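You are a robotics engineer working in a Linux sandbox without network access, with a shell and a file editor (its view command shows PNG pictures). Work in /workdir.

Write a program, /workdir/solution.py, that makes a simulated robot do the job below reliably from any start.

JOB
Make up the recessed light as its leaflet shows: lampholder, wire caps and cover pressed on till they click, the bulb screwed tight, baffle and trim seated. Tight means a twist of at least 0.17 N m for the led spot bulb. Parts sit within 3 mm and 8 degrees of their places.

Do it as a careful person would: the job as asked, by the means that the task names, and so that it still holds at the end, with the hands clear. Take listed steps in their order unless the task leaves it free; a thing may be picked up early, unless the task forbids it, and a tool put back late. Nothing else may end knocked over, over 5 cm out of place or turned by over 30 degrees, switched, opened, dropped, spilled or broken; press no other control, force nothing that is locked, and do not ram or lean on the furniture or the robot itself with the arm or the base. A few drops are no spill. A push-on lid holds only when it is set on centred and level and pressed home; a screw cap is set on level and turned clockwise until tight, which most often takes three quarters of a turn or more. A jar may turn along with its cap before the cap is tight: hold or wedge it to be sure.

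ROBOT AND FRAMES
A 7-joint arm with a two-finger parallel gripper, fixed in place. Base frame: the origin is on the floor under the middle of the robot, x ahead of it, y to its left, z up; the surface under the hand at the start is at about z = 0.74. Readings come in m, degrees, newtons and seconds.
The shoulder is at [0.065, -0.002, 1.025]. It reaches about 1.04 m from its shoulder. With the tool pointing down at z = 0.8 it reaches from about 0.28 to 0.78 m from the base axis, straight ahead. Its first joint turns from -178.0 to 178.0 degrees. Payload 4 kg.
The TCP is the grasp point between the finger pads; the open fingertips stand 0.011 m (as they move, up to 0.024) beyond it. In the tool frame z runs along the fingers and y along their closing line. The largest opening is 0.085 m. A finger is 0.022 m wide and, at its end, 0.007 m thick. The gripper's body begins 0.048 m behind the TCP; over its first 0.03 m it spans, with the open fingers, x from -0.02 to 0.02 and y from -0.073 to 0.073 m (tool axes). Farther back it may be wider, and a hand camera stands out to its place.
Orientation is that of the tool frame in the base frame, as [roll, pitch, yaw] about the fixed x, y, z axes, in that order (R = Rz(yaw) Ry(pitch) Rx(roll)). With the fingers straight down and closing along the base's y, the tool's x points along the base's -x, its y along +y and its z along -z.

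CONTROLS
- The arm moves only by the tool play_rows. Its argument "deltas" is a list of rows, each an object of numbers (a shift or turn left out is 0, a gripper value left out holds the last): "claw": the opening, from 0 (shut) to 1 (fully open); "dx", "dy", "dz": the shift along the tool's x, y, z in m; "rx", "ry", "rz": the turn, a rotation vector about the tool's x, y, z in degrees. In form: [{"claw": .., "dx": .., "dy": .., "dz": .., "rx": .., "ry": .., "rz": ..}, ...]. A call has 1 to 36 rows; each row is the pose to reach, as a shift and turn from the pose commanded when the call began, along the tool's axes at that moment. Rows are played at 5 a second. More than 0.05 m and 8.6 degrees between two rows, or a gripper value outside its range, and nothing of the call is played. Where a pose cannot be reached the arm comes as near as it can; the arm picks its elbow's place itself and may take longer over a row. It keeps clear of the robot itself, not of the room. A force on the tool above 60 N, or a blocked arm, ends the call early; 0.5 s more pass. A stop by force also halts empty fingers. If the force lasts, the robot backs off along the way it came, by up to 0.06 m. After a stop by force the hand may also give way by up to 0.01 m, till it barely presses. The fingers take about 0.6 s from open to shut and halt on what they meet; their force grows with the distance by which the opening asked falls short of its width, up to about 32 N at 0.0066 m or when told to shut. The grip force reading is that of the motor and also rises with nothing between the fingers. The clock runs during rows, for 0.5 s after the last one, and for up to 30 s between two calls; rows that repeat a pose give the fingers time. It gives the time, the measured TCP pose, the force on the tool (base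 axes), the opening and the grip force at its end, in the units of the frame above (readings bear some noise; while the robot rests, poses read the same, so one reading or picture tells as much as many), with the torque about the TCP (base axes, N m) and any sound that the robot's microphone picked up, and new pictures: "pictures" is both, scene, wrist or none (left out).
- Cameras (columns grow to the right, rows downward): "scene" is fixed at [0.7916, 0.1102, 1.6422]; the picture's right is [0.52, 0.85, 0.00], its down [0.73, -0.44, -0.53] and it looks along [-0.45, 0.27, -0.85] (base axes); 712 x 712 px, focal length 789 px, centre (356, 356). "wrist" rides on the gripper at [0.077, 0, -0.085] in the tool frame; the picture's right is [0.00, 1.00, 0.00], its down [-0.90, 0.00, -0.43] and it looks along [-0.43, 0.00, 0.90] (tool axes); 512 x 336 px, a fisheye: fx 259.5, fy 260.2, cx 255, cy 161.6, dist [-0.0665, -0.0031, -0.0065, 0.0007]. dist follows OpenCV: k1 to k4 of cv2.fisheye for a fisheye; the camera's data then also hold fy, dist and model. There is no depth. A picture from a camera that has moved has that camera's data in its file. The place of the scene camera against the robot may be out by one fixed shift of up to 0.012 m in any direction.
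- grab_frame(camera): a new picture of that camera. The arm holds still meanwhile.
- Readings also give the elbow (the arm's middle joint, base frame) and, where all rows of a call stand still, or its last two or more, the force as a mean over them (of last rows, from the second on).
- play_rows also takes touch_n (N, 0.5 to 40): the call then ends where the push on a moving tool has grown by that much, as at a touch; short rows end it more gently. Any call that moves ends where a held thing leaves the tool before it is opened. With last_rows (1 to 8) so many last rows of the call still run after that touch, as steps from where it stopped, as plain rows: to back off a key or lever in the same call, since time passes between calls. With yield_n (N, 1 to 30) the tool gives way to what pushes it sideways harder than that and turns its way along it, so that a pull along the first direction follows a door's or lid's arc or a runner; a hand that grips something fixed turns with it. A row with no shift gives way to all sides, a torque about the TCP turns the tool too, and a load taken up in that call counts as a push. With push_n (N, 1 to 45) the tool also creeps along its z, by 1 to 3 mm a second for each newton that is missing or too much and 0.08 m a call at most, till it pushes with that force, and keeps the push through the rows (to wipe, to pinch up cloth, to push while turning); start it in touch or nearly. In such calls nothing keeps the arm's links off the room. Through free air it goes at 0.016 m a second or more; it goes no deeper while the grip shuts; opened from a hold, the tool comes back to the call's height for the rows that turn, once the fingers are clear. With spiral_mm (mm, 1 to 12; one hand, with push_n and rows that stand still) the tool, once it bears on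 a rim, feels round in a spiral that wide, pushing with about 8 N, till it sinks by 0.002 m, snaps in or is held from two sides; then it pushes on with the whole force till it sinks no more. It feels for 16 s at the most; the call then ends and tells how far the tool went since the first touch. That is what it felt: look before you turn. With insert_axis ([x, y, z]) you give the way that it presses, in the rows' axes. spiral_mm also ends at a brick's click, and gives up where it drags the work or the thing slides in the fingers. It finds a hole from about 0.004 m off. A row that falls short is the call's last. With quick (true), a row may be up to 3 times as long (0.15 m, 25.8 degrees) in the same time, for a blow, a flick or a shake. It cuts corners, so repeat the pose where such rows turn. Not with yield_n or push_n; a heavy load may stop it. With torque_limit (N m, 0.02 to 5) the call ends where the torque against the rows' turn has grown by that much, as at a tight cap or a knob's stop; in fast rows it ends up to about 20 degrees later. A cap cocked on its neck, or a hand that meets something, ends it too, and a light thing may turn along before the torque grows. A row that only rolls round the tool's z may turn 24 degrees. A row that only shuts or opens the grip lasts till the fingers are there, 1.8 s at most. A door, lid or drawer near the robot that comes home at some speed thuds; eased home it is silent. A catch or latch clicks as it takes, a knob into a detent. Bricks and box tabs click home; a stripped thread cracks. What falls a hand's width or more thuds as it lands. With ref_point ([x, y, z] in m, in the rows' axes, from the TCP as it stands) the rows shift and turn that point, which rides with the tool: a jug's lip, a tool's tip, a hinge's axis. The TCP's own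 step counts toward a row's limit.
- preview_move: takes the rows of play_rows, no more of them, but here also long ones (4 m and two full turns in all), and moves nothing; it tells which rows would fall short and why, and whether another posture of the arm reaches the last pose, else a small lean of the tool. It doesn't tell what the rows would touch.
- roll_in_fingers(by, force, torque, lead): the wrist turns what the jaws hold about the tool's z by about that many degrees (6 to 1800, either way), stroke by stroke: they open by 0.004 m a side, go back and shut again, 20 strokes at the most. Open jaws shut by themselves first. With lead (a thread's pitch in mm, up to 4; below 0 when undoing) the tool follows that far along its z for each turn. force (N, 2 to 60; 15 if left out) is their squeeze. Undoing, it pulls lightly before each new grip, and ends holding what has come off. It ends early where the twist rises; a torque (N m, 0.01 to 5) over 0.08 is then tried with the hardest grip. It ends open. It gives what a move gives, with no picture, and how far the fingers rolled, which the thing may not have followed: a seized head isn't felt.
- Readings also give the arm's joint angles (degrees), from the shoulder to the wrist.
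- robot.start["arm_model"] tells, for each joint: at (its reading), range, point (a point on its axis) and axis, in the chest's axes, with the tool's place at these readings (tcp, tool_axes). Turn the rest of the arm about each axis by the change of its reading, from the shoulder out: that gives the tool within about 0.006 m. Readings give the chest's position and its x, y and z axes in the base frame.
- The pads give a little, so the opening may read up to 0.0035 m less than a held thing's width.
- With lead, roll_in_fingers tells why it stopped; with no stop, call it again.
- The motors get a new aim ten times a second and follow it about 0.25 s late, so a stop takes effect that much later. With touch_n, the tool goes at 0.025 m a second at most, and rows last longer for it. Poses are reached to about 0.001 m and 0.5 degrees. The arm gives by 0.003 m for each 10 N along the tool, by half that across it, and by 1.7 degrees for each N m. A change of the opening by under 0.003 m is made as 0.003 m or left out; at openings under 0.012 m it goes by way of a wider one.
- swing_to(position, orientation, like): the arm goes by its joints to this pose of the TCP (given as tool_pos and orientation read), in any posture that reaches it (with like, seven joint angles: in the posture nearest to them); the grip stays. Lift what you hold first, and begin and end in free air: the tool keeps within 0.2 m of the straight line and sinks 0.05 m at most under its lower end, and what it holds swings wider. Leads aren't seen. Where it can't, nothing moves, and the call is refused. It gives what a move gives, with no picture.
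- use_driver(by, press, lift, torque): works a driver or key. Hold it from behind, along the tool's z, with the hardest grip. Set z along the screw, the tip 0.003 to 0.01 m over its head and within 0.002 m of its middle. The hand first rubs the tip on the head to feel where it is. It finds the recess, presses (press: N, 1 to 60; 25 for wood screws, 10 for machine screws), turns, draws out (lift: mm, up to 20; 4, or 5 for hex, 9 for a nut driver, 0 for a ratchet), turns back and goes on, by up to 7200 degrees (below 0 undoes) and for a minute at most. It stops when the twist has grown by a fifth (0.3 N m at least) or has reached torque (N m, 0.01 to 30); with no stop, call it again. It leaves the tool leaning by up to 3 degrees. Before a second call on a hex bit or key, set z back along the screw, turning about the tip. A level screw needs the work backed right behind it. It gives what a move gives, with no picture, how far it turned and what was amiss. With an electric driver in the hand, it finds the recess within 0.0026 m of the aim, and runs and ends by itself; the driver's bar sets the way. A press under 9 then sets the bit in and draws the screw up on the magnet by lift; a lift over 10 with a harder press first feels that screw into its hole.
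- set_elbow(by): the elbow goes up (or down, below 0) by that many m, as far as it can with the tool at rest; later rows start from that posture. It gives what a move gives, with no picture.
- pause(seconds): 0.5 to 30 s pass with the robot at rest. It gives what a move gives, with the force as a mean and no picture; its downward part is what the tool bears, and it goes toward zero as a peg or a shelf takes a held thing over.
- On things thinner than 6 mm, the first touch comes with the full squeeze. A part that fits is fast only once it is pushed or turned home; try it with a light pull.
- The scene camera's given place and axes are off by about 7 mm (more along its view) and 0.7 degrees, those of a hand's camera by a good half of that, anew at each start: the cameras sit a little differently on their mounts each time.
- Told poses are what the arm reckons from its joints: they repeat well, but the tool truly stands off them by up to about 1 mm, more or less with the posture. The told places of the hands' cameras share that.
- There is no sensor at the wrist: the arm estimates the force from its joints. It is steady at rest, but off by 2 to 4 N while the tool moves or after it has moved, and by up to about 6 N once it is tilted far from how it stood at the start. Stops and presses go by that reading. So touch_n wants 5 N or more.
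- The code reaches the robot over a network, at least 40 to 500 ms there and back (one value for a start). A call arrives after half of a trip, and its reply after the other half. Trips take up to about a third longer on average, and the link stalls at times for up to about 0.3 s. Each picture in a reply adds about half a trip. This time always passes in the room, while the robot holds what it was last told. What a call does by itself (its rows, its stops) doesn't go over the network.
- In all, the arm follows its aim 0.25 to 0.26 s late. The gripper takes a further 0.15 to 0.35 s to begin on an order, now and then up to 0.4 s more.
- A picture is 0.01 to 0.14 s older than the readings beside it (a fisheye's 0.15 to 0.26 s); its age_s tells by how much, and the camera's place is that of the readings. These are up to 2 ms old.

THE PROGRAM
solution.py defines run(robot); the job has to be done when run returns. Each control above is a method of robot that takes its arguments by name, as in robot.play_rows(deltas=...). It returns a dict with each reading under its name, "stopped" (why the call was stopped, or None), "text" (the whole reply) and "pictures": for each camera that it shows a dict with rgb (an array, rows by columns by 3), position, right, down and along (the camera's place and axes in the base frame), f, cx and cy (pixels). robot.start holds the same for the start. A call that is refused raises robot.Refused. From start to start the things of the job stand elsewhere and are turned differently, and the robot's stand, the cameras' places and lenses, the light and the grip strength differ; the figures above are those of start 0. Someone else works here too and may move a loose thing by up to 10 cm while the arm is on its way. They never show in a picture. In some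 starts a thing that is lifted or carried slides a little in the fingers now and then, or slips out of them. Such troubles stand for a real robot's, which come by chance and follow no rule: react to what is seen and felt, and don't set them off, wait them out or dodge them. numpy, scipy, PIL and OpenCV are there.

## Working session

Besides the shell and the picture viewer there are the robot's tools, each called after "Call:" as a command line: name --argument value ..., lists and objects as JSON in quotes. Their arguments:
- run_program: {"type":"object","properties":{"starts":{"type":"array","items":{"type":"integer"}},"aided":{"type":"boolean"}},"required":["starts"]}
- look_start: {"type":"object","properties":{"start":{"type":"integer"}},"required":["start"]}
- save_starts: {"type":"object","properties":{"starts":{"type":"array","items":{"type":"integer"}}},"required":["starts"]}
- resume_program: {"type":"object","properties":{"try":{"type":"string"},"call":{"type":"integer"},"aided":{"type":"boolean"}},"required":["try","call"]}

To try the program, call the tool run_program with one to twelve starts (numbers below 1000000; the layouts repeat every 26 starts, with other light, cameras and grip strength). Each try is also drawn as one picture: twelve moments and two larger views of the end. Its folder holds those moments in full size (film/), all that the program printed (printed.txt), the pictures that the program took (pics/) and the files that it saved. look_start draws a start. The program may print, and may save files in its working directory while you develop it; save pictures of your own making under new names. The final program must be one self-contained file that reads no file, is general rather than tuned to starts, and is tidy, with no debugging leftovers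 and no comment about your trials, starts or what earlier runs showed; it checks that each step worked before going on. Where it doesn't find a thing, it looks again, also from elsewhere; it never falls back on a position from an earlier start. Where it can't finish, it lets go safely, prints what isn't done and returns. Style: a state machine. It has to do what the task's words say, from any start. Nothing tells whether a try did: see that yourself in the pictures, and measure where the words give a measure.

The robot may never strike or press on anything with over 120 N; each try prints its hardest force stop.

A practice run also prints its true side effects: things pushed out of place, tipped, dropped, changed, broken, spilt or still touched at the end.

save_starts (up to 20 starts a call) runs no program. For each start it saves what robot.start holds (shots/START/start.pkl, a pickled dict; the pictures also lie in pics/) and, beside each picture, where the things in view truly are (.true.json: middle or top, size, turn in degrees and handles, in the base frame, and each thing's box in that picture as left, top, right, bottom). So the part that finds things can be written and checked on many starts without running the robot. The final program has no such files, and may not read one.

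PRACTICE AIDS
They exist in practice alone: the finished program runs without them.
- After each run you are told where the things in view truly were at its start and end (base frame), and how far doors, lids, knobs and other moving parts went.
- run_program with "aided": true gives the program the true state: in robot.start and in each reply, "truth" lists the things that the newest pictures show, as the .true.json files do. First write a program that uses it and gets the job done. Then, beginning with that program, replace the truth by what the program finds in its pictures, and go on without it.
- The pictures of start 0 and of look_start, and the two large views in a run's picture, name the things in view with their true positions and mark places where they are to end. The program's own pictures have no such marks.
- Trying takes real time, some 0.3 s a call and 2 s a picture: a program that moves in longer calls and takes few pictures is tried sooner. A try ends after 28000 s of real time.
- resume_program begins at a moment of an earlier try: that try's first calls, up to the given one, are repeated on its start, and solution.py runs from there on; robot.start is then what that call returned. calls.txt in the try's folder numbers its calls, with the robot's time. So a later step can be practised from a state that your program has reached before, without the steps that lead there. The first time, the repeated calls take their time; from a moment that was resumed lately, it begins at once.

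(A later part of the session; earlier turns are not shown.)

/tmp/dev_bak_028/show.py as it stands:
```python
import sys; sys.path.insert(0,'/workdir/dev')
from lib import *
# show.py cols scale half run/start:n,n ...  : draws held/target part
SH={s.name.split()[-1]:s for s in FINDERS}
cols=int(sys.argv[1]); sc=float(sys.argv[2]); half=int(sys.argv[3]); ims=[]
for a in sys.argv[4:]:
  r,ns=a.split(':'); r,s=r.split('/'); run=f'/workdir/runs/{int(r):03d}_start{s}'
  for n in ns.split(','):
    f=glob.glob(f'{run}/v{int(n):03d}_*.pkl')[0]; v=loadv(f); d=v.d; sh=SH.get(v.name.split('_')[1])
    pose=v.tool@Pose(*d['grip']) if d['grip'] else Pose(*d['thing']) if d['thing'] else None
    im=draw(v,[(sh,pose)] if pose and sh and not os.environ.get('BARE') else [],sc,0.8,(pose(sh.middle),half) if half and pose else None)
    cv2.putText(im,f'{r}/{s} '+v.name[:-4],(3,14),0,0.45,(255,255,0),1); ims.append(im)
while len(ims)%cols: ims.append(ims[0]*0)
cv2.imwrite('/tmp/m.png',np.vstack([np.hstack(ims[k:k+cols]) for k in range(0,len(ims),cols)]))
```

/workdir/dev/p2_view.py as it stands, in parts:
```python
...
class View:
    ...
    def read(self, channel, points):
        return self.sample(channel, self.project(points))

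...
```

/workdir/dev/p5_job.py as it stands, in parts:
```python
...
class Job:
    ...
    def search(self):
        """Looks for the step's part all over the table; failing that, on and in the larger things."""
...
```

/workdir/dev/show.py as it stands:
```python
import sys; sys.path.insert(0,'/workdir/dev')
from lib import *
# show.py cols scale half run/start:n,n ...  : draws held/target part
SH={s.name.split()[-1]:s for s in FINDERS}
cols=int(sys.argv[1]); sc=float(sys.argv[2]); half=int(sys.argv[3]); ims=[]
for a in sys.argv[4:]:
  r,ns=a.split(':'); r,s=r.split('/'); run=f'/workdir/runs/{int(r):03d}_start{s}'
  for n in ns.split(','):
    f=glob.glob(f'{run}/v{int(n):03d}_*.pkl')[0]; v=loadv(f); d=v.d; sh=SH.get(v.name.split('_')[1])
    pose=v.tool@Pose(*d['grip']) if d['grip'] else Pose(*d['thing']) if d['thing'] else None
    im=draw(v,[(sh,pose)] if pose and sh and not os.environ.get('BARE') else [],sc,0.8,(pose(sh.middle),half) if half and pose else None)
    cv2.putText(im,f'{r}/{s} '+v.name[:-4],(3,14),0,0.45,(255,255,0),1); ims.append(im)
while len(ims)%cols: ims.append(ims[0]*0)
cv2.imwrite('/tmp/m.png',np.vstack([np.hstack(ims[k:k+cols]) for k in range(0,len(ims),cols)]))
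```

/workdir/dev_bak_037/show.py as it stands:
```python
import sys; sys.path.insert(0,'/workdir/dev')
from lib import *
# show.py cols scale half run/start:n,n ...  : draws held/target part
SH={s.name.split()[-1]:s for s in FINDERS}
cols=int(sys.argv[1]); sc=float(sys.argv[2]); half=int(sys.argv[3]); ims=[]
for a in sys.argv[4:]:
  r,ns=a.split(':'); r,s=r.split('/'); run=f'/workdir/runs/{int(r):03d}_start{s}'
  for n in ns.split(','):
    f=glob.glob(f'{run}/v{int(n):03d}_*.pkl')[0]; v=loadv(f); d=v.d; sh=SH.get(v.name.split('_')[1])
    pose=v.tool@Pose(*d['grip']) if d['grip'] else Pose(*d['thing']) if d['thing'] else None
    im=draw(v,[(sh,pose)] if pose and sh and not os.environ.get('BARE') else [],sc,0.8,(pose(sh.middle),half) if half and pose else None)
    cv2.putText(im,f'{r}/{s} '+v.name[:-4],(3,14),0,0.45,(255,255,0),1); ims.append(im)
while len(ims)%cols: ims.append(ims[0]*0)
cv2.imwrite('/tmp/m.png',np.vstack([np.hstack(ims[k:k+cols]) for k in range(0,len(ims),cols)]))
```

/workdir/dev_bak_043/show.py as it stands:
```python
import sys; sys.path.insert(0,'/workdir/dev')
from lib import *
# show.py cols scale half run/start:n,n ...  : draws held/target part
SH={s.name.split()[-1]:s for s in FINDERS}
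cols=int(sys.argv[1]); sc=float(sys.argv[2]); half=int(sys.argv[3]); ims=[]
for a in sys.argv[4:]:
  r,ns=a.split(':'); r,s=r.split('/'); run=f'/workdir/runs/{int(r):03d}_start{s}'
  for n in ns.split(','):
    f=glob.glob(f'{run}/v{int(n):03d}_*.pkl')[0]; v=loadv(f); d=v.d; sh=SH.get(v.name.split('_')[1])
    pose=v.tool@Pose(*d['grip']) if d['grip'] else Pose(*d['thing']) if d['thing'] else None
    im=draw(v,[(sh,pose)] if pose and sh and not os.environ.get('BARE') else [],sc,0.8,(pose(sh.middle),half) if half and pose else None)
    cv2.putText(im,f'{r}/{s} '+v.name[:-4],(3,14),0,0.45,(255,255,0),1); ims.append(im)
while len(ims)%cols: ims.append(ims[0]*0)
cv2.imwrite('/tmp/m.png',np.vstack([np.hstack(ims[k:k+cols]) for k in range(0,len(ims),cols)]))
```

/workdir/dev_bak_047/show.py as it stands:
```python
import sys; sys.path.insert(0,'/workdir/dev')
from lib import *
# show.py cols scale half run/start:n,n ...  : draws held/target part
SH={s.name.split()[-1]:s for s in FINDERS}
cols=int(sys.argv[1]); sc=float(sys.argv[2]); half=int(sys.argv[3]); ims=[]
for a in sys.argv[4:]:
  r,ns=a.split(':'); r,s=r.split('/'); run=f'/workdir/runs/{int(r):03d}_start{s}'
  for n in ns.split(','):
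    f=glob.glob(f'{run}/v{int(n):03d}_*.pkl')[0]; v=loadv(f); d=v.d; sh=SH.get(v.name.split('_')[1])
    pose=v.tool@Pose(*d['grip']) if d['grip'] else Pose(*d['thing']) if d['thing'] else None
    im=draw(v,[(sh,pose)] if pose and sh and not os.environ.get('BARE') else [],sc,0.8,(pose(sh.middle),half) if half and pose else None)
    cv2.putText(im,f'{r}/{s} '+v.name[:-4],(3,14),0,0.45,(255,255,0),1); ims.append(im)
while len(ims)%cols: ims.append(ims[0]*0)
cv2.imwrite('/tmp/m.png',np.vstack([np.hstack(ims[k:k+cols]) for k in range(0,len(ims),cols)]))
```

```bash
cd /workdir; sed -n 216,300p runs/048_start185/log.txt | cut -c1-330 | sed 's/| q: \[[^]]*\]//; s/| stops so far: 1//'; python3 dev/show.py 4 2 90 48/185:17,18,19,20,22,23,24,25
```

```text
t: 232.8 | p: [0.4699 0.4465 0.9247] | o: [-135.9 14.7 -29.2] | force: [0.6 0.9 -2.5] | torque: [-0.05 0.11 0.22] | width: 0.0495  
t: 238.2 | p: [0.4087 0.5273 0.9366] | o: [-179.7 54.1 -104.7] | force: [-1.0 1.1 -2.6] | torque: [-0.07 -0.11 -0.03] | width: 0.0495  
t: 239.4 | p: [0.4076 0.5264 0.895] | o: [179.6 53.9 -105.2] | force: [-1.2 1.8 -1.2] | torque: [-0.38 -0.04 -0.04] | width: 0.0495  
## pic v033_bulb_carry.pkl
## grip q 0.3824 moved [ 5.1804 -0.5756 -0.0347] 5.7479 no truth
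## swung q 0.5294 0.0090 14.1368
## swung q 0.5294 0.0090 14.1368
==== bulb insert
t: 242.1 | p: [0.409 0.5279 0.8636] | o: [179.7 53.9 -105.1] | force: [-0.3 1.9 -1.2] | torque: [-0.33 0.05 0.13] | width: 0.0495  
t: 245.2 | p: [0.4082 0.5274 0.8529] | o: [-179.6 54.5 -104.7] | force: [-1.0 1.0 1.3] | torque: [-0.22 0.08 0.09] | width: 0.0495   | stopped in row 12: TOUCH
t: 246.9 | p: [0.4084 0.5277 0.853] | o: [-179.7 54.3 -104.7] | force: [-0.9 1.4 -0.2] | torque: [-0.17 -0.24 -0.02] | width: 0.0495   | stopped in row 6: TOUCH
## landed 2.3252
t: 248.8 | p: [0.4084 0.5279 0.8528] | o: [-179.7 54.4 -104.7] | force: [-1.8 -0.2 4.7] | torque: [-0.21 -0.17 0.0] | width: 0.0495  
## pushed 2.1431
t: 250.8 | p: [0.4082 0.5277 0.8529] | o: [-179.7 54.5 -104.7] | force: [-0.6 1.8 -1.4] | torque: [-0.15 -0.27 0.0] | width: 0.0592  
t: 252.6 | p: [0.4084 0.5283 0.8938] | o: [-179.7 54.5 -104.7] | force: [-1.7 1.1 -1.7] | torque: [0.07 -0.18 -0.03] | width: 0.0592  
t: 253.5 | p: [0.4074 0.5277 0.8974] | o: [-179.7 54.5 -104.7] | force: [-1.8 1.9 -1.3] | torque: [-0.07 -0.25 -0.17] | width: 0.0592  
==== bulb screw
t: 254.6 | p: [0.4085 0.5272 0.9046] | o: [-179.7 54.5 -104.7] | force: [-0.6 2.7 -1.3] | torque: [-0.27 -0.14 -0.06] | width: 0.0592  
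t: 262.0 | p: [0.4105 0.5368 0.9056] | o: [179.9 -0.2 150.1] | force: [-0.4 1.4 -1.5] | torque: [-0.29 -0.12 0.04] | width: 0.0592  
t: 262.9 | p: [0.4111 0.5367 0.9051] | o: [-179.8 0.3 150.1] | force: [-0.8 1.9 -1.2] | torque: [-0.35 -0.08 0.03] | width: 0.0592  
t: 264.1 | p: [0.4111 0.5366 0.905] | o: [-179.8 0.3 150.1] | force: [-0.9 1.9 -1.3] | torque: [-0.35 -0.08 0.03] | width: 0.0684  
t: 266.7 | p: [0.4113 0.537 0.8605] | o: [179.9 -0.1 149.6] | force: [0.2 0.0 -0.4] | torque: [-0.13 -0.07 -0.02] | width: 0.0684  
t: 333.2 | p: [0.4111 0.5372 0.8624] | o: [-179.8 0.4 -120.9] | force: [0.4 0.7 -1.3] | torque: [-0.1 0.05 0.01] | width: 0.0737   | fingers rolled: 990.0 | strokes: 6
t: 394.0 | p: [0.4088 0.5366 0.8634] | o: [-179.6 0.0 -121.2] | force: [-1.0 1.6 -1.4] | torque: [-0.3 -0.16 0.14] | width: 0.0737   | fingers rolled: 720.0 | strokes: 5
t: 454.3 | p: [0.4103 0.5368 0.8641] | o: [-178.9 0.3 -111.3] | force: [-0.5 2.0 -1.2] | torque: [-0.22 -0.06 -0.06] | width: 0.0737   | fingers rolled: 710.0 | strokes: 5
t: 515.0 | p: [0.4084 0.5367 0.8633] | o: [-178.5 0.0 -111.8] | force: [-0.2 0.2 -0.3] | torque: [0.02 0.1 0.06] | width: 0.0737   | fingers rolled: 720.0 | strokes: 5
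t: 575.8 | p: [0.4089 0.5376 0.8644] | o: [-178.9 0.2 -112.1] | force: [0.6 1.0 -1.8] | torque: [-0.17 0.18 -0.05] | width: 0.0737   | fingers rolled: 720.0 | strokes: 5
## !! FAULT the bulb did not come tight
==== bulb recover
t: 577.4 | p: [0.4416 0.5876 0.9212] | o: [-178.9 0.1 -112.1] | force: [-0.9 0.6 -0.1] | torque: [-0.25 -0.14 -0.02] | width: 0.0737  
==== bulb examine
t: 578.6 | p: [0.4415 0.5877 0.9215] | o: [-178.9 0.2 -112.1] | force: [-0.9 0.3 -0.2] | torque: [-0.2 -0.08 -0.03] | width: 0.0851  
t: 581.7 | p: [0.3861 0.5578 0.8814] | o: [179.9 -25.2 -39.6] | force: [-0.8 -0.5 -0.6] | torque: [-0.03 0.05 0.06] | width: 0.0851  
## pic v034_bulb_examine.pkl
t: 583.9 | p: [0.4112 0.5368 0.9053] | o: [-179.9 15.3 -60.2] | force: [0.8 0.4 0.0] | torque: [-0.01 0.04 0.09] | width: 0.0851  
## pic v035_bulb_examine.pkl
t: 587.2 | p: [0.3037 0.5369 0.8496] | o: [179.8 -39.9 0.2] | force: [-1.2 0.6 -0.9] | torque: [-0.13 -0.24 0.04] | width: 0.0851  
## pic v036_bulb_examine.pkl
## !! examined 0.7686 [-0.0002  0.0001  0.0844] no truth
==== bulb measure
## located [0.4108 0.5371 0.7914] 0.7686 no truth
t: 596.6 | p: [0.4095 0.5432 0.9421] | o: [-179.9 15.1 -80.0] | force: [-0.1 1.6 -0.9] | torque: [-0.28 -0.03 0.17] | width: 0.0851  
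## pic v037_bulb_measure.pkl
## measured 0.8906 0.9427 sense  no truth
==== bulb screw
t: 598.2 | p: [0.4105 0.5368 0.9047] | o: [-179.7 0.1 -89.9] | force: [-0.4 1.3 -0.8] | torque: [-0.18 -0.11 0.08] | width: 0.0851  
t: 599.4 | p: [0.4105 0.5367 0.9045] | o: [-179.7 0.1 -89.9] | force: [-0.4 1.3 -0.7] | torque: [-0.18 -0.11 0.08] | width: 0.0684  
t: 602.0 | p: [0.411 0.5371 0.8607] | o: [179.9 -0.1 -89.9] | force: [0.4 1.2 -0.2] | torque: [-0.22 -0.03 -0.01] | width: 0.0684  
t: 662.8 | p: [0.4101 0.5375 0.8624] | o: [180.0 0.4 -119.9] | force: [-0.4 1.0 -1.5] | torque: [-0.19 -0.08 0.05] | width: 0.0737   | fingers rolled: 750.0 | strokes: 5
t: 722.9 | p: [0.4101 0.5368 0.8626] | o: [-179.4 0.6 -120.3] | force: [0.7 0.9 -1.4] | torque: [-0.08 0.06 0.03] | width: 0.0733   | fingers rolled: 720.0 | strokes: 5
t: 783.6 | p: [0.4085 0.5359 0.8641] | o: [-179.5 0.2 -120.4] | force: [-0.4 0.8 -1.2] | torque: [-0.02 -0.07 0.0] | width: 0.0733   | fingers rolled: 720.0 | strokes: 5
t: 845.2 | p: [0.409 0.5371 0.8665] | o: [179.9 0.7 -121.2] | force: [-0.5 1.7 -0.3] | torque: [-0.22 0.0 -0.13] | width: 0.0733   | fingers rolled: 720.0 | strokes: 5
t: 906.1 | p: [0.41 0.5353 0.8678] | o: [-178.9 0.5 -111.5] | force: [-0.1 0.8 -1.5] | torque: [-0.18 -0.12 -0.06] | width: 0.0733   | fingers rolled: 710.0 | strokes: 5
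## !! FAULT the bulb did not come tight
==== bulb recover
t: 907.7 | p: [0.4429 0.586 0.922] | o: [-178.9 0.5 -111.5] | force: [0.7 -0.1 -1.7] | torque: [0.02 0.13 0.03] | width: 0.0733  
==== bulb examine
t: 908.9 | p: [0.4428 0.586 0.922] | o: [-178.9 0.5 -111.5] | force: [0.7 -0.2 -1.4] | torque: [0.08 0.16 0.02] | width: 0.0851  
t: 911.9 | p: [0.3867 0.557 0.8817] | o: [179.9 -25.0 -39.7] | force: [-0.5 1.9 -1.4] | torque: [-0.24 -0.13 -0.14] | width: 0.0851  
## pic v038_bulb_examine.pkl
t: 914.2 | p: [0.4109 0.5357 0.9044] | o: [179.9 15.2 -60.1] | force: [0.4 2.1 -0.6] | torque: [-0.27 0.01 -0.01] | width: 0.0851  
## pic v039_bulb_examine.pkl
t: 917.4 | p: [0.304 0.5372 0.8499] | o: [180.0 -40.0 0.0] | force: [-2.0 0.7 -2.1] | torque: [-0.09 -0.39 0.0] | width: 0.0851  
## pic v040_bulb_examine.pkl
## !! examined 0.7538 [-0.0012  0.0003  0.0832] no truth
==== bulb measure
## located [0.4097 0.5381 0.7902] 0.7538 no truth
t: 927.0 | p: [0.4092 0.5446 0.9401] | o: [-180.0 14.9 -80.1] | force: [0.3 1.9 -0.7] | torque: [-0.27 0.1 0.11] | width: 0.0851  
## pic v041_bulb_measure.pkl
## measured 0.9583 0.9479 sense  no truth
==== bulb screw
t: 928.6 | p: [0.4108 0.537 0.9048] | o: [-179.7 0.0 -90.0] | force: [0.0 0.4 -1.3] | torque: [-0.18 0.09 -0.05] | width: 0.0851  
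t: 929.9 | p: [0.4108 0.5369 0.9047] | o: [-179.8 0.0 -89.9] | force: [0.1 0.5 -1.1] | torque: [-0.2 0.11 -0.05] | width: 0.0684  
t: 932.5 | p: [0.4103 0.5368 0.8601] | o: [-179.8 0.0 -89.9] | force: [0.8 1.4 1.1] | torque: [-0.18 0.15 -0.07] | width: 0.0684  
t: 993.2 | p: [0.4103 0.5368 0.8623] | o: [179.9 0.4 -120.5] | force: [0.9 1.2 0.1] | torque: [-0.11 0.08 0.11] | width: 0.0733   | fingers rolled: 750.0 | strokes: 5
t: 1053.3 | p: [0.4105 0.5355 0.863] | o: [-179.6 -0.4 -120.4] | force: [0.4 -0.4 -0.9] | torque: [0.12 0.19 0.03] | width: 0.0737   | fingers rolled: 720.0 | strokes: 5
t: 1113.2 | p: [0.4094 0.537 0.8639] | o: [179.6 -0.4 -120.3] | force: [1.3 -0.4 -0.5] | torque: [0.01 0.23 0.05] | width: 0.0733   | fingers rolled: 720.0 | strokes: 5
t: 1174.9 | p: [0.4102 0.5382 0.8647] | o: [179.8 0.1 -120.9] | force: [0.9 1.4 -1.7] | torque: [-0.29 0.05 -0.04] | width: 0.0733   | fingers rolled: 720.0 | strokes: 5
t: 1235.5 | p: [0.4096 0.5359 0.8656] | o: [-179.4 0.4 -111.3] | force: [0.3 1.2 -0.7] | torque: [-0.09 0.0 -0.01] | width: 0.0733   | fingers rolled: 710.0 | strokes: 5
## !! FAULT the bulb did not come tight
==== bulb recover
t: 1237.1 | p: [0.4429 0.586 0.921] | o: [-179.4 0.4 -111.3] | force: [0.2 1.0 -0.4] | torque: [-0.17 0.01 0.06] | width: 0.0733  
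==== bulb examine
t: 1238.3 | p: [0.4425 0.5862 0.9218] | o: [-179.4 0.5 -111.3] | force: [0.3 0.1 -1.0] | torque: [-0.02 -0.03 0.05] | width: 0.0851  
```

View /tmp/m.png

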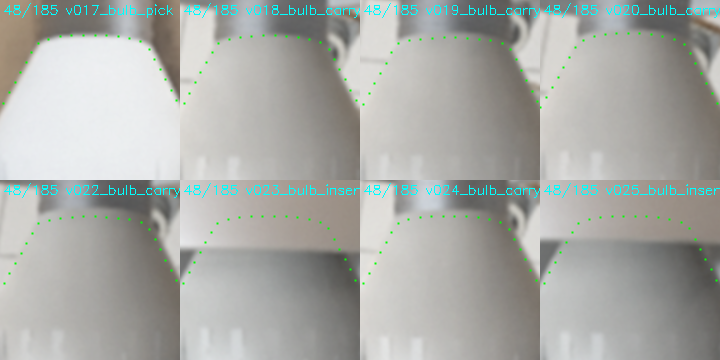

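```bash
cd /workdir; for s in 181 182 183 187 189 190; do echo "### $s"; grep -n -B7 -E "FAULT.*(slipped|left the tool)" runs/048_start$s/log.txt | grep -v "## pic" | cut -c1-250 | sed 's/| torque: \[[^]]*\]//; s/| force: \[[^]]*\]//'; done
```

```text
### 181
604-t: 818.2 | p: [0.3673 0.5898 0.7662] | o: [179.8 -0.1 60.0]   | width: 0.0388 | q: [65.7 64.2 8.7 50.8 -8.4 65.4 1.7]
605-t: 819.9 | p: [0.3674 0.5898 0.7663] | o: [179.8 -0.2 60.1]   | width: 0.0224 | q: [65.7 64.2 8.7 50.8 -8.4 65.3 1.7]
607-## grip q 0.8049 moved [-0.     -0.124   0.8052] 0.0000 no truth
608-==== trim carry
609-## way 16 0.1190
610-t: 821.9 | p: [0.4216 0.5719 0.8212] | o: [180.0 0.3 62.9]   | width: 0.0156 | q: [60.0 63.0 7.8 42.7 -7.2 74.9 8.3] | stopped in row 5: the held thing left the tool
611:## !! FAULT the trim slipped out of the fingers
### 182
324-t: 514.4 | p: [0.5319 0.3592 0.7667] | o: [-179.8 38.3 -133.7]   | width: 0.0137 | q: [3.6 58.9 -44.7 114.0 -42.7 -30.3 -106.2]
326-## grip q 1.0000 moved [-0.    -0.275 -0.073] 0.0000 no truth
327-==== cap carry
328-## way None 0
329-t: 517.4 | p: [0.5324 0.3593 0.9425] | o: [-179.9 38.0 -133.6]   | width: 0.0137 | q: [43.1 25.5 13.9 109.1 -60.4 16.5 -111.8]
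330-t: 527.2 | p: [0.5505 0.4004 0.9282] | o: [179.8 -29.0 53.6]   | width: 0.0112 | q: [46.0 33.6 17.4 91.9 -36.5 32.8 46.9] | heard: thud | stopped: the held thing left the tool
331:## !! FAULT a swing was stopped: the held thing left the tool; the commanded pose is now the measured one
### 183
401-t: 679.4 | p: [0.4776 0.1446 0.7669] | o: [-179.9 0.2 0.3]   | width: 0.0304 | q: [5.4 43.1 -20.1 106.4 24.1 34.7 -40.2]
402-t: 681.0 | p: [0.4774 0.1445 0.7669] | o: [-179.9 0.2 0.3]   | width: 0.0137 | q: [5.4 43.1 -20.1 106.5 24.1 34.7 -40.2]
404-## grip q 0.8333 moved [-0.      0.0065 -0.6831] 0.0000 no truth
405-==== cap carry
406-## way 16 0.0740
407-t: 685.8 | p: [0.5531 0.3693 0.8403] | o: [179.8 0.3 44.5]   | width: 0.0104 | q: [23.2 56.4 -32.1 61.9 28.5 69.1 -8.9] | stopped in row 17: the held thing left the tool
408:## !! FAULT the wire cap slipped out of the fingers
### 187
362-t: 605.3 | p: [0.4782 0.2411 0.7664] | o: [179.9 44.9 -102.6]   | width: 0.0141 | q: [-30.5 66.8 -52.4 119.7 -66.0 -2.4 -30.3]
364-## grip q 1.0000 moved [ 0.     -0.5179  0.5176] 0.0000 no truth
365-==== cap carry
366-## way None 0
367-t: 607.9 | p: [0.4772 0.2406 0.9017] | o: [-180.0 45.0 -102.6]   | width: 0.0141 | q: [-19.9 34.7 -33.4 118.4 -58.9 28.1 -56.4]
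368-t: 618.0 | p: [0.5289 0.2523 0.905] | o: [-179.8 -31.1 82.5]   | width: 0.0108 | q: [7.0 32.7 -6.9 99.4 -38.3 43.8 97.4] | heard: thud | stopped: the held thing left the tool
369:## !! FAULT a swing was stopped: the held thing left the tool; the commanded pose is now the measured one
### 189
441-t: 799.2 | p: [0.4564 -0.0563 0.7668] | o: [-179.9 38.0 6.2]   | width: 0.0304 | q: [23.2 72.4 58.2 76.3 -35.7 92.7 42.8]
442-t: 801.5 | p: [0.4564 -0.0563 0.7669] | o: [-179.9 38.0 6.2]   | width: 0.0139 | q: [23.2 72.4 58.2 76.3 -35.7 92.7 42.8]
444-## grip q 1.0000 moved [-0.      0.0665 -0.3156] 0.0000 no truth
445-==== cap carry
446-## way 24 0.0123
447-t: 805.3 | p: [0.4658 -0.0332 0.7844] | o: [-156.4 6.2 49.6]   | width: 0.0108 | q: [15.4 56.1 45.0 90.3 -38.7 77.1 90.6] | stopped in row 10: the held thing left the tool
448:## !! FAULT the wire cap slipped out of the fingers
--
552-t: 955.9 | p: [0.4707 0.0238 0.7666] | o: [180.0 -0.1 0.0]   | width: 0.0304 | q: [4.4 38.6 1.8 113.3 -2.4 28.0 -0.8]
553-t: 957.7 | p: [0.4707 0.0238 0.7666] | o: [180.0 -0.1 0.0]   | width: 0.0137 | q: [4.4 38.6 1.8 113.3 -2.4 28.0 -0.8]
555-## grip q 0.8750 moved [-0.     -0.2182 -0.8604] 0.0000 no truth
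556-==== cap carry
557-## way 13 0.0740
558-t: 961.9 | p: [0.6182 0.0456 0.8405] | o: [-179.9 0.0 39.1]   | width: 0.0103 | q: [-0.4 45.6 -9.0 78.0 7.5 57.2 29.1] | stopped in row 12: the held thing left the tool
559:## !! FAULT the wire cap slipped out of the fingers
### 190
37-t: 56.9 | p: [0.543 0.212 0.7827] | o: [-179.8 0.2 -0.4]   | width: 0.054 | q: [38.8 48.4 26.2 89.2 -26.4 48.8 -2.9]
38-t: 58.2 | p: [0.543 0.2119 0.7825] | o: [-179.7 0.1 -0.3]   | width: 0.0376 | q: [38.8 48.4 26.2 89.2 -26.5 48.7 -2.8]
40-## grip q 0.8904 moved [-0.5348  0.0213  1.423 ] 1.2418 no truth
41-==== lampholder carry
42-## way 31 0.1010
43-t: 65.5 | p: [0.3619 0.539 0.8852] | o: [179.7 -0.2 72.0]   | width: 0.0304 | q: [68.1 49.8 16.6 60.2 -13.1 71.4 19.0] | stopped in row 30: the held thing left the tool
44:## !! FAULT the lampholder slipped out of the fingers
--
306-## way 15 0.0267
307-t: 497.3 | p: [0.3277 0.338 0.7801] | o: [-180.0 0.1 -40.0]   | width: 0.0171 | q: [61.9 38.9 15.3 109.3 -17.5 34.0 -75.2] | stopped in row 17: the held thing left the tool
309-## grip q 0.0000 moved [0. 0. 0.] 0.0000 no truth
310-## !! carry stopped stopped in row 17: the held thing left the tool; t False
311-## way 2 0.0260
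312-t: 499.3 | p: [0.3271 0.3375 0.7792] | o: [-180.0 0.2 -40.0]   | width: 0.0106 | q: [61.8 38.9 15.3 109.5 -17.6 33.9 -75.1]
313:## !! FAULT the wire cap slipped out of the fingers
```

```bash
cd /workdir; for r in 03[0-9] 04[0-5] 048; do n=$(cat runs/${r}_*/log.txt 2>/dev/null | grep -c "^## move"); w=$(cat runs/${r}_*/log.txt | grep -c "^## way None"); d=$(cat runs/${r}_*/log.txt | grep -c -E "FAULT.*(slipped|left the tool)"); echo $r moves $n wayNone $w drops $d; done; for k in 030 031 032 033 034 035 036 037 038 039 040 041 042 043 044 045 048; do echo $k $(ls -d runs/${k}_* | wc -l) moves $(cat runs/${k}_*/log.txt | grep -c "^## move") None $(cat runs/${k}_*/log.txt | grep -c "^## way None") drops $(cat runs/${k}_*/log.txt | grep -c -E "FAULT.*(slipped|left the tool)"); done; cat dev/lib.py; cat dev/ev11.py
```

```text
03[0-9] moves 544 wayNone 28 drops 16
04[0-5] moves 350 wayNone 19 drops 7
048 moves 165 wayNone 13 drops 8
030 1 moves 0 None 0 drops 0
031 1 moves 0 None 0 drops 0
032 3 moves 0 None 0 drops 0
033 12 moves 165 None 6 drops 3
034 6 moves 0 None 0 drops 0
035 8 moves 142 None 10 drops 7
036 8 moves 63 None 6 drops 3
037 12 moves 125 None 6 drops 3
038 10 moves 20 None 0 drops 0
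039 8 moves 29 None 0 drops 0
040 10 moves 28 None 3 drops 1
041 1 moves 0 None 0 drops 0
042 1 moves 1 None 0 drops 0
043 12 moves 89 None 5 drops 1
044 10 moves 59 None 1 drops 2
045 12 moves 173 None 10 drops 3
048 12 moves 165 None 13 drops 8
import pickle,glob,sys,os,time
_D=os.path.dirname(os.path.abspath(__file__))
for _f in ('p1_geom.py','p2_view.py','p2b_find.py','p3_arm.py','p4_bench.py'): exec(compile(open(f'{_D}/{_f}').read(),f'{_D}/{_f}','exec'))
from mont import mont
np.set_printoptions(precision=4,suppress=True,linewidth=160)
def loadv(f,mount=None):
    d=pickle.load(open(f,'rb')); v=View(d['pic'],Pose(d['p'],d['R']),d.get('width',0.085),d.get('mount',np.zeros(6)) if mount is None else mount); v.d=d; v.name=os.path.basename(f); return v
def startv(i):
    s=pickle.load(open(f'/workdir/shots/{i}/start.pkl','rb'))
    return View(s['pictures']['wrist'],Pose(np.array(s['tool_pos']),Rotation.from_euler('xyz',s['orientation'],degrees=True).as_matrix()),0.085,np.zeros(6))
def bgr(v,gamma=1): return (255*(np.clip(v.rgb,0,255)/255)**gamma).astype(np.uint8)[:,:,::-1].copy()
def draw(v,items,sc=1,gamma=0.8,crop=None):
    im=cv2.resize(bgr(v,gamma),None,fx=sc,fy=sc,interpolation=cv2.INTER_CUBIC)
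    for it in items:
        sh,pose=it[:2]; col=it[3] if len(it)>3 else (0,255,0)
        for e in sh.edges:
            o=outline(e,pose.inverse()(v.eye.p))
            if o is None: continue
            for p,s in zip(v.project(pose(o[0])),v.shows(pose(o[0]),0)):
                q=((p+.5)*sc-.5).round().astype(int); cv2.rectangle(im,tuple(q),tuple(q+(sc>1.5)),col if s else (0,0,255),-1)
        if len(it)>2 and it[2]: cv2.putText(im,it[2],tuple((v.project(pose.p)*sc).astype(int)),0,0.45,(255,0,0),1)
    if crop is not None:
        c=(v.project(crop[0])*sc).astype(int); h=crop[1]
        im=cv2.getRectSubPix(im,(2*h,2*h),(float(c[0]),float(c[1])))
    return im

def LOG(*a): pass
def NOTE(*a): pass
class FakeRobot:
    def __init__(s,i): s.start=pickle.load(open(f'/workdir/shots/{i}/start.pkl','rb'))
# play the planner on from a run's picture until the part is home
import sys; sys.path.insert(0,'/workdir/dev')
from ev10 import *
def play(pl,B,a,th,home):
    s=''; Hi=B.housing.inverse()
    for n in range(6):
        a.solids=B.solids(); t0=time.process_time()
        m=pl.plan(th,th.pose,home); kind='plan'
        if m is None or m.grasp.cost>TIGHT:
            r=pl.rescue(th,home)
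            if r and (m is None or r.grasp.cost<m.grasp.cost): m,kind=r,'rescue'
        if m is None and th.shape is COVER:
            sh=pl.slide(th)
            if sh is not None: s+=' slide'; th.pose=th.pose.shifted(sh); continue
        if m is None: return s+' NONE t%.0f'%(time.process_time()-t0),False
        s+=' %s %.0f/%.0f>%s t%.0f'%(kind,m.grasp.cost,m.cost,Hi(m.place.p)[:2].round(2),time.process_time()-t0)
        th.pose=settled(th.shape,m.place)
        if m.final: return s,True
    return s+' LOOP',False
if __name__=='__main__':
  for arg in sys.argv[1:]:
    run,n=(arg.split(':')+[None])[:2]
    d,H,B,th,a,pl=world(run,n and int(n))
    print(arg,th.shape.name,play(pl,B,a,th,H@HOMES[th.shape])[0])
```

```bash
cd /workdir; python3 - <<'EOF'
import glob,re
for d in sorted(glob.glob('runs/04[358]_*')):
    L=open(d+'/log.txt').read().split('\n'); st=''
    for i,l in enumerate(L):
        if l.startswith('===='): st=l[5:]
        if l.startswith('## move'): mv=l
        if l.startswith('t:'): last=l
        if l.startswith('## way None'):
            q=re.search(r'q: \[([^]]*)\]',last).group(1); p=re.search(r'p: \[([^]]*)\]',last).group(1)
            j=i+1
            while not L[j].startswith(('## pic','## !!','====')): j+=1
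            e=[x for x in L[i:j] if x.startswith('t:')]
            q2=re.search(r'q: \[([^]]*)\]',e[-1]).group(1) if e else ''
            f=lambda q:' '.join('%4.0f'%float(x) for x in q.split())
            print(d[5:].replace('_start','/'),st.split()[0][:5],mv.split()[2][0],'%.0f/%.0f'%(float(mv.split()[3]),float(mv.split()[4])),f(q),'>',f(q2),len(e))
EOF
cat dev/ev10.py
```

```text
043/140 cap F 177/26   20   51  -14   98  -33   39  -59 >   84   58    2  117   94   57 -174 3
043/140 cap F 177/26   84   58    2  117   94   57 -174 >   84   58    2  116   93   57 -173 1
043/142 cap F 128/11   49   53   32  128 -152   49  146 >    3   58   -3   86  -54   57  -45 5
043/144 cap F 132/8   43   50    4  116    9  -32   -8 >   15   58   -6   87  -60   46  -51 3
043/147 cap F 125/1  -16   71  -51  100   27    0   45 >   -4   49   -5  118  -84   41  -19 5
045/168 bulb T 27/22   16   45   -9  121   93  -31   27 >   24   22    0  103   85  -21  -36 2
045/168 bulb T 27/22   24   21    1  102   90  -21  -41 >   50   46   10   99   44   29 -102 4
045/168 cap F 109/8  -14   72  -58  118  -33  -42  -98 >    7   70   -3   54  -39   79  127 5
045/171 bulb T 31/12   37   50   26  119   40   33 -165 >  -30   26   -7  117  -61   20  -85 4
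045/171 cap F 133/23   74   64   54  128   40   -3   54 >   26   66    2   63   22   90 -152 3
045/172 cap F 106/4  -23   76  -64  116  -39  -41  -84 >    4   73   -2   46  -38   85  127 5
045/172 cap F 191/38  -53   67  -53  118  -66   -3  -32 >  -10   52   -2  103  -52   55  -29 3
045/173 cap F 101/0  -11   66  -47  100   39    2   28 >   -4   49   -5  118  -84   41  -20 4
045/174 cap F 117/8  -30   64  -47  114   15   -7   49 >  -33   55  -52  114   12    1   45 1
045/176 cap F 111/8   98   60   55  124   65  -11   44 >   14   66   -3   70  -38   81  144 3
048/181 bulb T 32/19  -21   85  -83  124  -58  -22  -36 >  -20   82  -83  124  -60  -22  -37 1
048/182 cap F 117/17    4   59  -45  114  -43  -30 -106 >   46   34   17   92  -36   33   47 2
048/184 cover T 29/19   64   38   21   94   -8   41    2 >   51   38    1  132    6  -38   -6 3
048/185 bulb T 21/14   -1   53  -34  107  -55   -0   71 >   47   38    2  115 -130   34  -27 4
048/186 cap F 110/4    8   54  -20  116  141   42   29 >   38   75   -0   40   39   90 -127 5
048/187 cap F 94/4  -30   67  -52  120  -66   -2  -30 >    7   33   -7   99  -38   44   97 2
048/187 cap F 97/14  -13   71  -58  117  -34  -43 -100 >    7   70   -4   53  -39   79  126 5
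048/187 cover T 70/31   10   75  -10   42  -34   51   85 >   23   36  -21  126  -17  -22   27 4
048/189 cap F 142/6   31   50   15  124 -130   48  162 >   58   49    3  118  110   36   17 4
048/189 cap F 202/25  -42   54  -45  118   26   12   54 >  -14   46   -4  103  -34   48  138 4
048/190 bulb T 17/9    5   62  -57  119   22  -23 -137 >    4   64  -57  120   23  -25 -136 1
048/190 cap F 138/21  108   68   58  134   28  -13   66 >   28   59    0   83  -33   75  152 5
048/191 bulb T 16/5    8   59  -71  108  -91  -24  -34 >    6   61  -72  111  -76  -21  -46 1
import sys; sys.path.insert(0,'/workdir/dev')
from lib import *
SH={s.name:s for s in list(FINDERS)+[HOUSING,LEAFLET]}
def world(run,n=None):
    fs=sorted(glob.glob(f'/workdir/runs/{run}/v*.pkl')); f=fs[-1] if n is None else [x for x in fs if f'/v{n:03d}' in x][0]
    d=pickle.load(open(f,'rb')); H=Pose(*d['H'])
    L=[Pose(p,R) for n_,p,R,fx in d['things'] if n_=='leaflet'][0]
    B=Bench(H,L)
    d0=[pickle.load(open(x,'rb')) for x in fs if 'locate' in x][0]
    B.table_marks+=[Pose(p,R)(SH[n_].middle) for n_,p,R,fx in d0['things'] if n_!='leaflet']
    for n_,p,R,fx in d['things']:
        if SH[n_] in FINDERS:
            t=Thing(SH[n_],Pose(p,R)); t.fixed=fx; B.things.append(t)
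    tp=Pose(*d['thing']); th=min([t for t in B.things if t.shape in FINDERS],key=lambda t:np.linalg.norm(t.pose.p-tp.p))
    st=int(run.split('start')[1])
    a=Arm(FakeRobot(st if os.path.exists(f'/workdir/shots/{st}') else st%26)); a.solids=B.solids()
    return d,H,B,th,a,Planner(a,B)
HOMES={HOLDER:level([0,0,0.022]),BULB:level([0,0,0.049]),CAP:level([BOX_AT,0,0.0405]),COVER:level([BOX_AT,0,0.0535],90),BAFFLE:level([0,0,0.0675]),TRIM:level([0,0,0.097])}
if __name__=='__main__':
  for run in sys.argv[1:]:
    d,H,B,th,a,pl=world(run)
    Hi=H.inverse()
    print(run,th.shape.name,'at',Hi(th.middle),'axis',Hi.R@th.pose.axis,'r %.2f'%np.hypot(*(th.middle-a.kin.foot)[:2]),'foot',Hi(a.kin.foot)[:2])
    for t in B.things[1:]:
        if np.linalg.norm(t.middle-th.middle)<0.15 and t is not th: print('   ',t.shape.name,Hi(t.middle),t.fixed)
    g=pl.grasps(th.shape,th.pose,B.solids(th)); print('  grasps',len(g),[round(x.cost) for x in g[:8]])
    g0=pl.grasps(th.shape,th.pose,[]); print('  free grasps',len(g0))
    print('  spots',len(list(B.free_spots(th,a.kin.foot))))
    if g:
        for up in ('upright','handy'): print('  aside',up,len(list(pl.ways_aside(th,g[:8],up))))
    m=pl.plan(th,th.pose,H@HOMES[th.shape]); print('  plan',m and m.cost)
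```

```bash
cd /workdir; ls runs/048_start189/*.pkl | tail -24 | head -12; ls runs/048_start182/*.pkl | sed -n '52,75p' | xargs -n1 basename | tr '\n' ' '
```

```text
runs/048_start189/v080_cap_pick.pkl
runs/048_start189/v081_cap_pick.pkl
runs/048_start189/v082_cap_examine.pkl
runs/048_start189/v083_cap_examine.pkl
runs/048_start189/v084_cap_examine.pkl
runs/048_start189/v085_cap_measure.pkl
runs/048_start189/v086_cap_locate.pkl
runs/048_start189/v087_cap_measure.pkl
runs/048_start189/v088_cap_measure.pkl
runs/048_start189/v089_cap_locate.pkl
runs/048_start189/v090_cap_measure.pkl
runs/048_start189/v091_cap_measure.pkl
v052_cap_measure.pkl v053_cap_pick.pkl v054_cap_pick.pkl v055_cap_carry.pkl v056_cap_locate.pkl v057_cap_measure.pkl v058_cap_pick.pkl v059_cap_pick.pkl v060_cap_carry.pkl v061_cap_search.pkl v062_cap_search.pkl v063_cap_search.pkl v064_cap_search.pkl v065_cap_search.pkl v066_cap_search.pkl v067_cap_search.pkl v068_cap_search.pkl v069_cap_search.pkl v070_cap_search.pkl v071_cap_examine.pkl v072_cap_examine.pkl v073_cap_examine.pkl v074_cap_examine.pkl v075_cap_examine.pkl 
```

```bash
cd /workdir; python3 dev/show.py 4 3 130 48/189:82,83,84,85,86,87,88,89; python3 dev/ev10.py 048_start189
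```

```text
048_start189 wire cap at [ 0.1593 -0.001   0.007 ] axis [-0.4399  0.8981  0.    ] r 0.56 foot [ 0.1901 -0.5599]
    wire cap [0.118  0.0328 0.05  ] True
    cover [ 0.2676 -0.0654  0.0055] False
    wire cap [ 0.118  -0.0328  0.05  ] True
  grasps 0 []
  free grasps 10
  spots 10
  plan None
```

View /tmp/m.png

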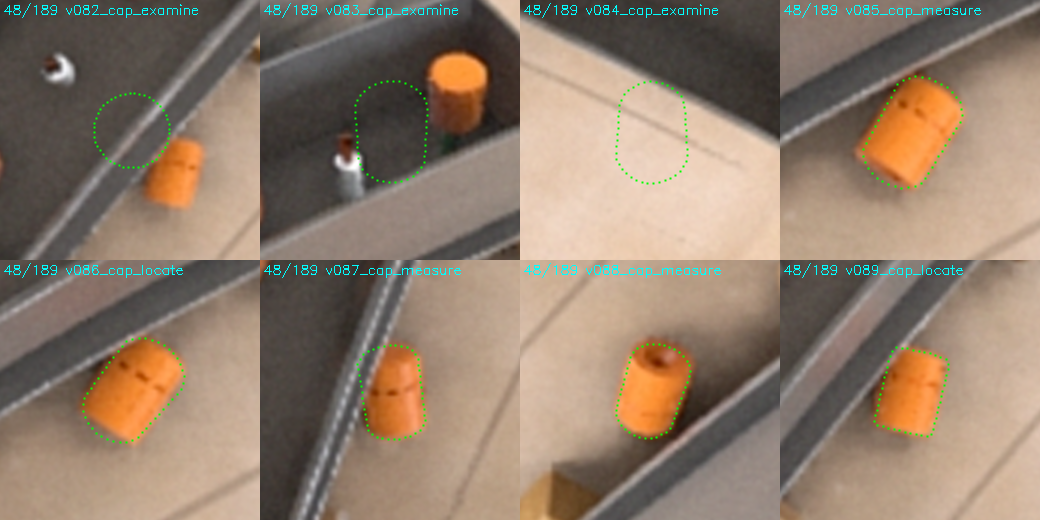

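```bash
cd /workdir; grep -n -B10 -A12 "carry stopped" runs/048_start184/log.txt | grep -v "## pic" | cut -c1-330; echo; grep -n -B9 "carry stopped" runs/048_start185/log.txt | grep "^[0-9]*.t:" | cut -c1-400; grep -l "arm was blocked" runs/0[34]*/log.txt; grep -h "heard: pop" runs/0[34]*/log.txt | wc -l; grep -l "pop" runs/0[34]*/log.txt
```

```text
532-## grip q 0.8095 moved [ 0.      0.1265 -0.8872] 0.0000 no truth
533-==== cover carry
534-## way 10 0.0755
535-t: 783.0 | p: [0.4297 0.3953 0.8505] | o: [173.5 -9.5 45.1] | force: [-0.2 -0.9 -3.7] | torque: [-0.06 -0.03 0.08] | width: 0.0621 | q: [64.0 38.2 20.6 94.1 -8.4 40.6 1.9] | stops so far: 1 | stopped in row 14: the arm was blocked
537-## grip q 0.1379 moved [ 0.     -0.7638 -5.7764] 0.0000 no truth
538-## swung q 0.6353 0.0243 37.6863
539-## swung q 0.7412 0.0242 41.3139
540-## slid 24.3 mm 37.7 deg no truth
541:## !! carry stopped stopped in row 14: the arm was blocked; the comman True
542-## way None 0
543-t: 786.1 | p: [0.4293 0.396 0.9976] | o: [173.5 -9.4 45.2] | force: [-1.6 -1.4 -4.7] | torque: [0.19 -0.19 0.06] | width: 0.0621 | q: [64.9 28.1 22.0 81.1 -3.9 63.2 0.1] | stops so far: 1
544-t: 791.1 | p: [0.3933 0.4225 0.9383] | o: [-176.3 -47.0 48.5] | force: [0.5 0.6 -1.9] | torque: [-0.13 0.45 -0.1] | width: 0.0621 | q: [49.4 20.8 -1.0 128.1 8.0 -16.0 -8.7] | stops so far: 1
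545-t: 793.0 | p: [0.3938 0.4222 0.8374] | o: [-175.7 -47.2 48.0] | force: [2.9 -1.5 -1.9] | torque: [0.06 0.7 0.39] | width: 0.0621 | q: [50.6 37.8 1.0 132.5 5.6 -37.8 -6.0] | stops so far: 1
547-## grip q 0.5529 moved [-0.      0.1901  1.1811] 0.0000 no truth
548-## swung q 0.7273 0.0023 7.2374
549-## swung q 0.7273 0.0023 7.2374
550-==== cover insert
551-t: 795.2 | p: [0.3944 0.423 0.8284] | o: [-176.2 -47.4 48.0] | force: [1.5 -1.4 -0.6] | torque: [-0.06 0.41 0.2] | width: 0.0621 | q: [51.5 39.6 1.5 132.7 4.3 -39.9 -5.5] | stops so far: 1
552-t: 796.7 | p: [0.3936 0.4233 0.8272] | o: [-176.2 -47.3 48.1] | force: [0.9 -1.7 1.1] | torque: [-0.12 0.6 0.04] | width: 0.0621 | q: [51.5 39.7 1.4 132.6 4.2 -39.8 -5.5] | stops so far: 1 | stopped in row 4: TOUCH
553-t: 798.5 | p: [0.3935 0.4233 0.826] | o: [-176.3 -47.3 48.1] | force: [0.6 -1.7 -1.9] | torque: [-0.12 0.47 0.19] | width: 0.0616 | q: [51.5 39.9 1.4 132.6 4.1 -39.9 -5.4] | stops so far: 1 | stopped in row 5: TOUCH

173-t: 191.4 | p: [0.4553 0.5538 0.8855] | o: [-142.0 35.9 -24.2] | force: [-0.5 1.7 -1.8] | torque: [-0.15 0.01 0.29] | width: 0.0548 | q: [37.6 49.6 3.5 83.4 -71.9 51.1 -21.9] | stops so far: 1 | stopped in row 18: the arm was blocked
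runs/033_start39/log.txt
runs/037_start106/log.txt
runs/048_start184/log.txt
runs/048_start185/log.txt
1
runs/048_start185/log.txt
```

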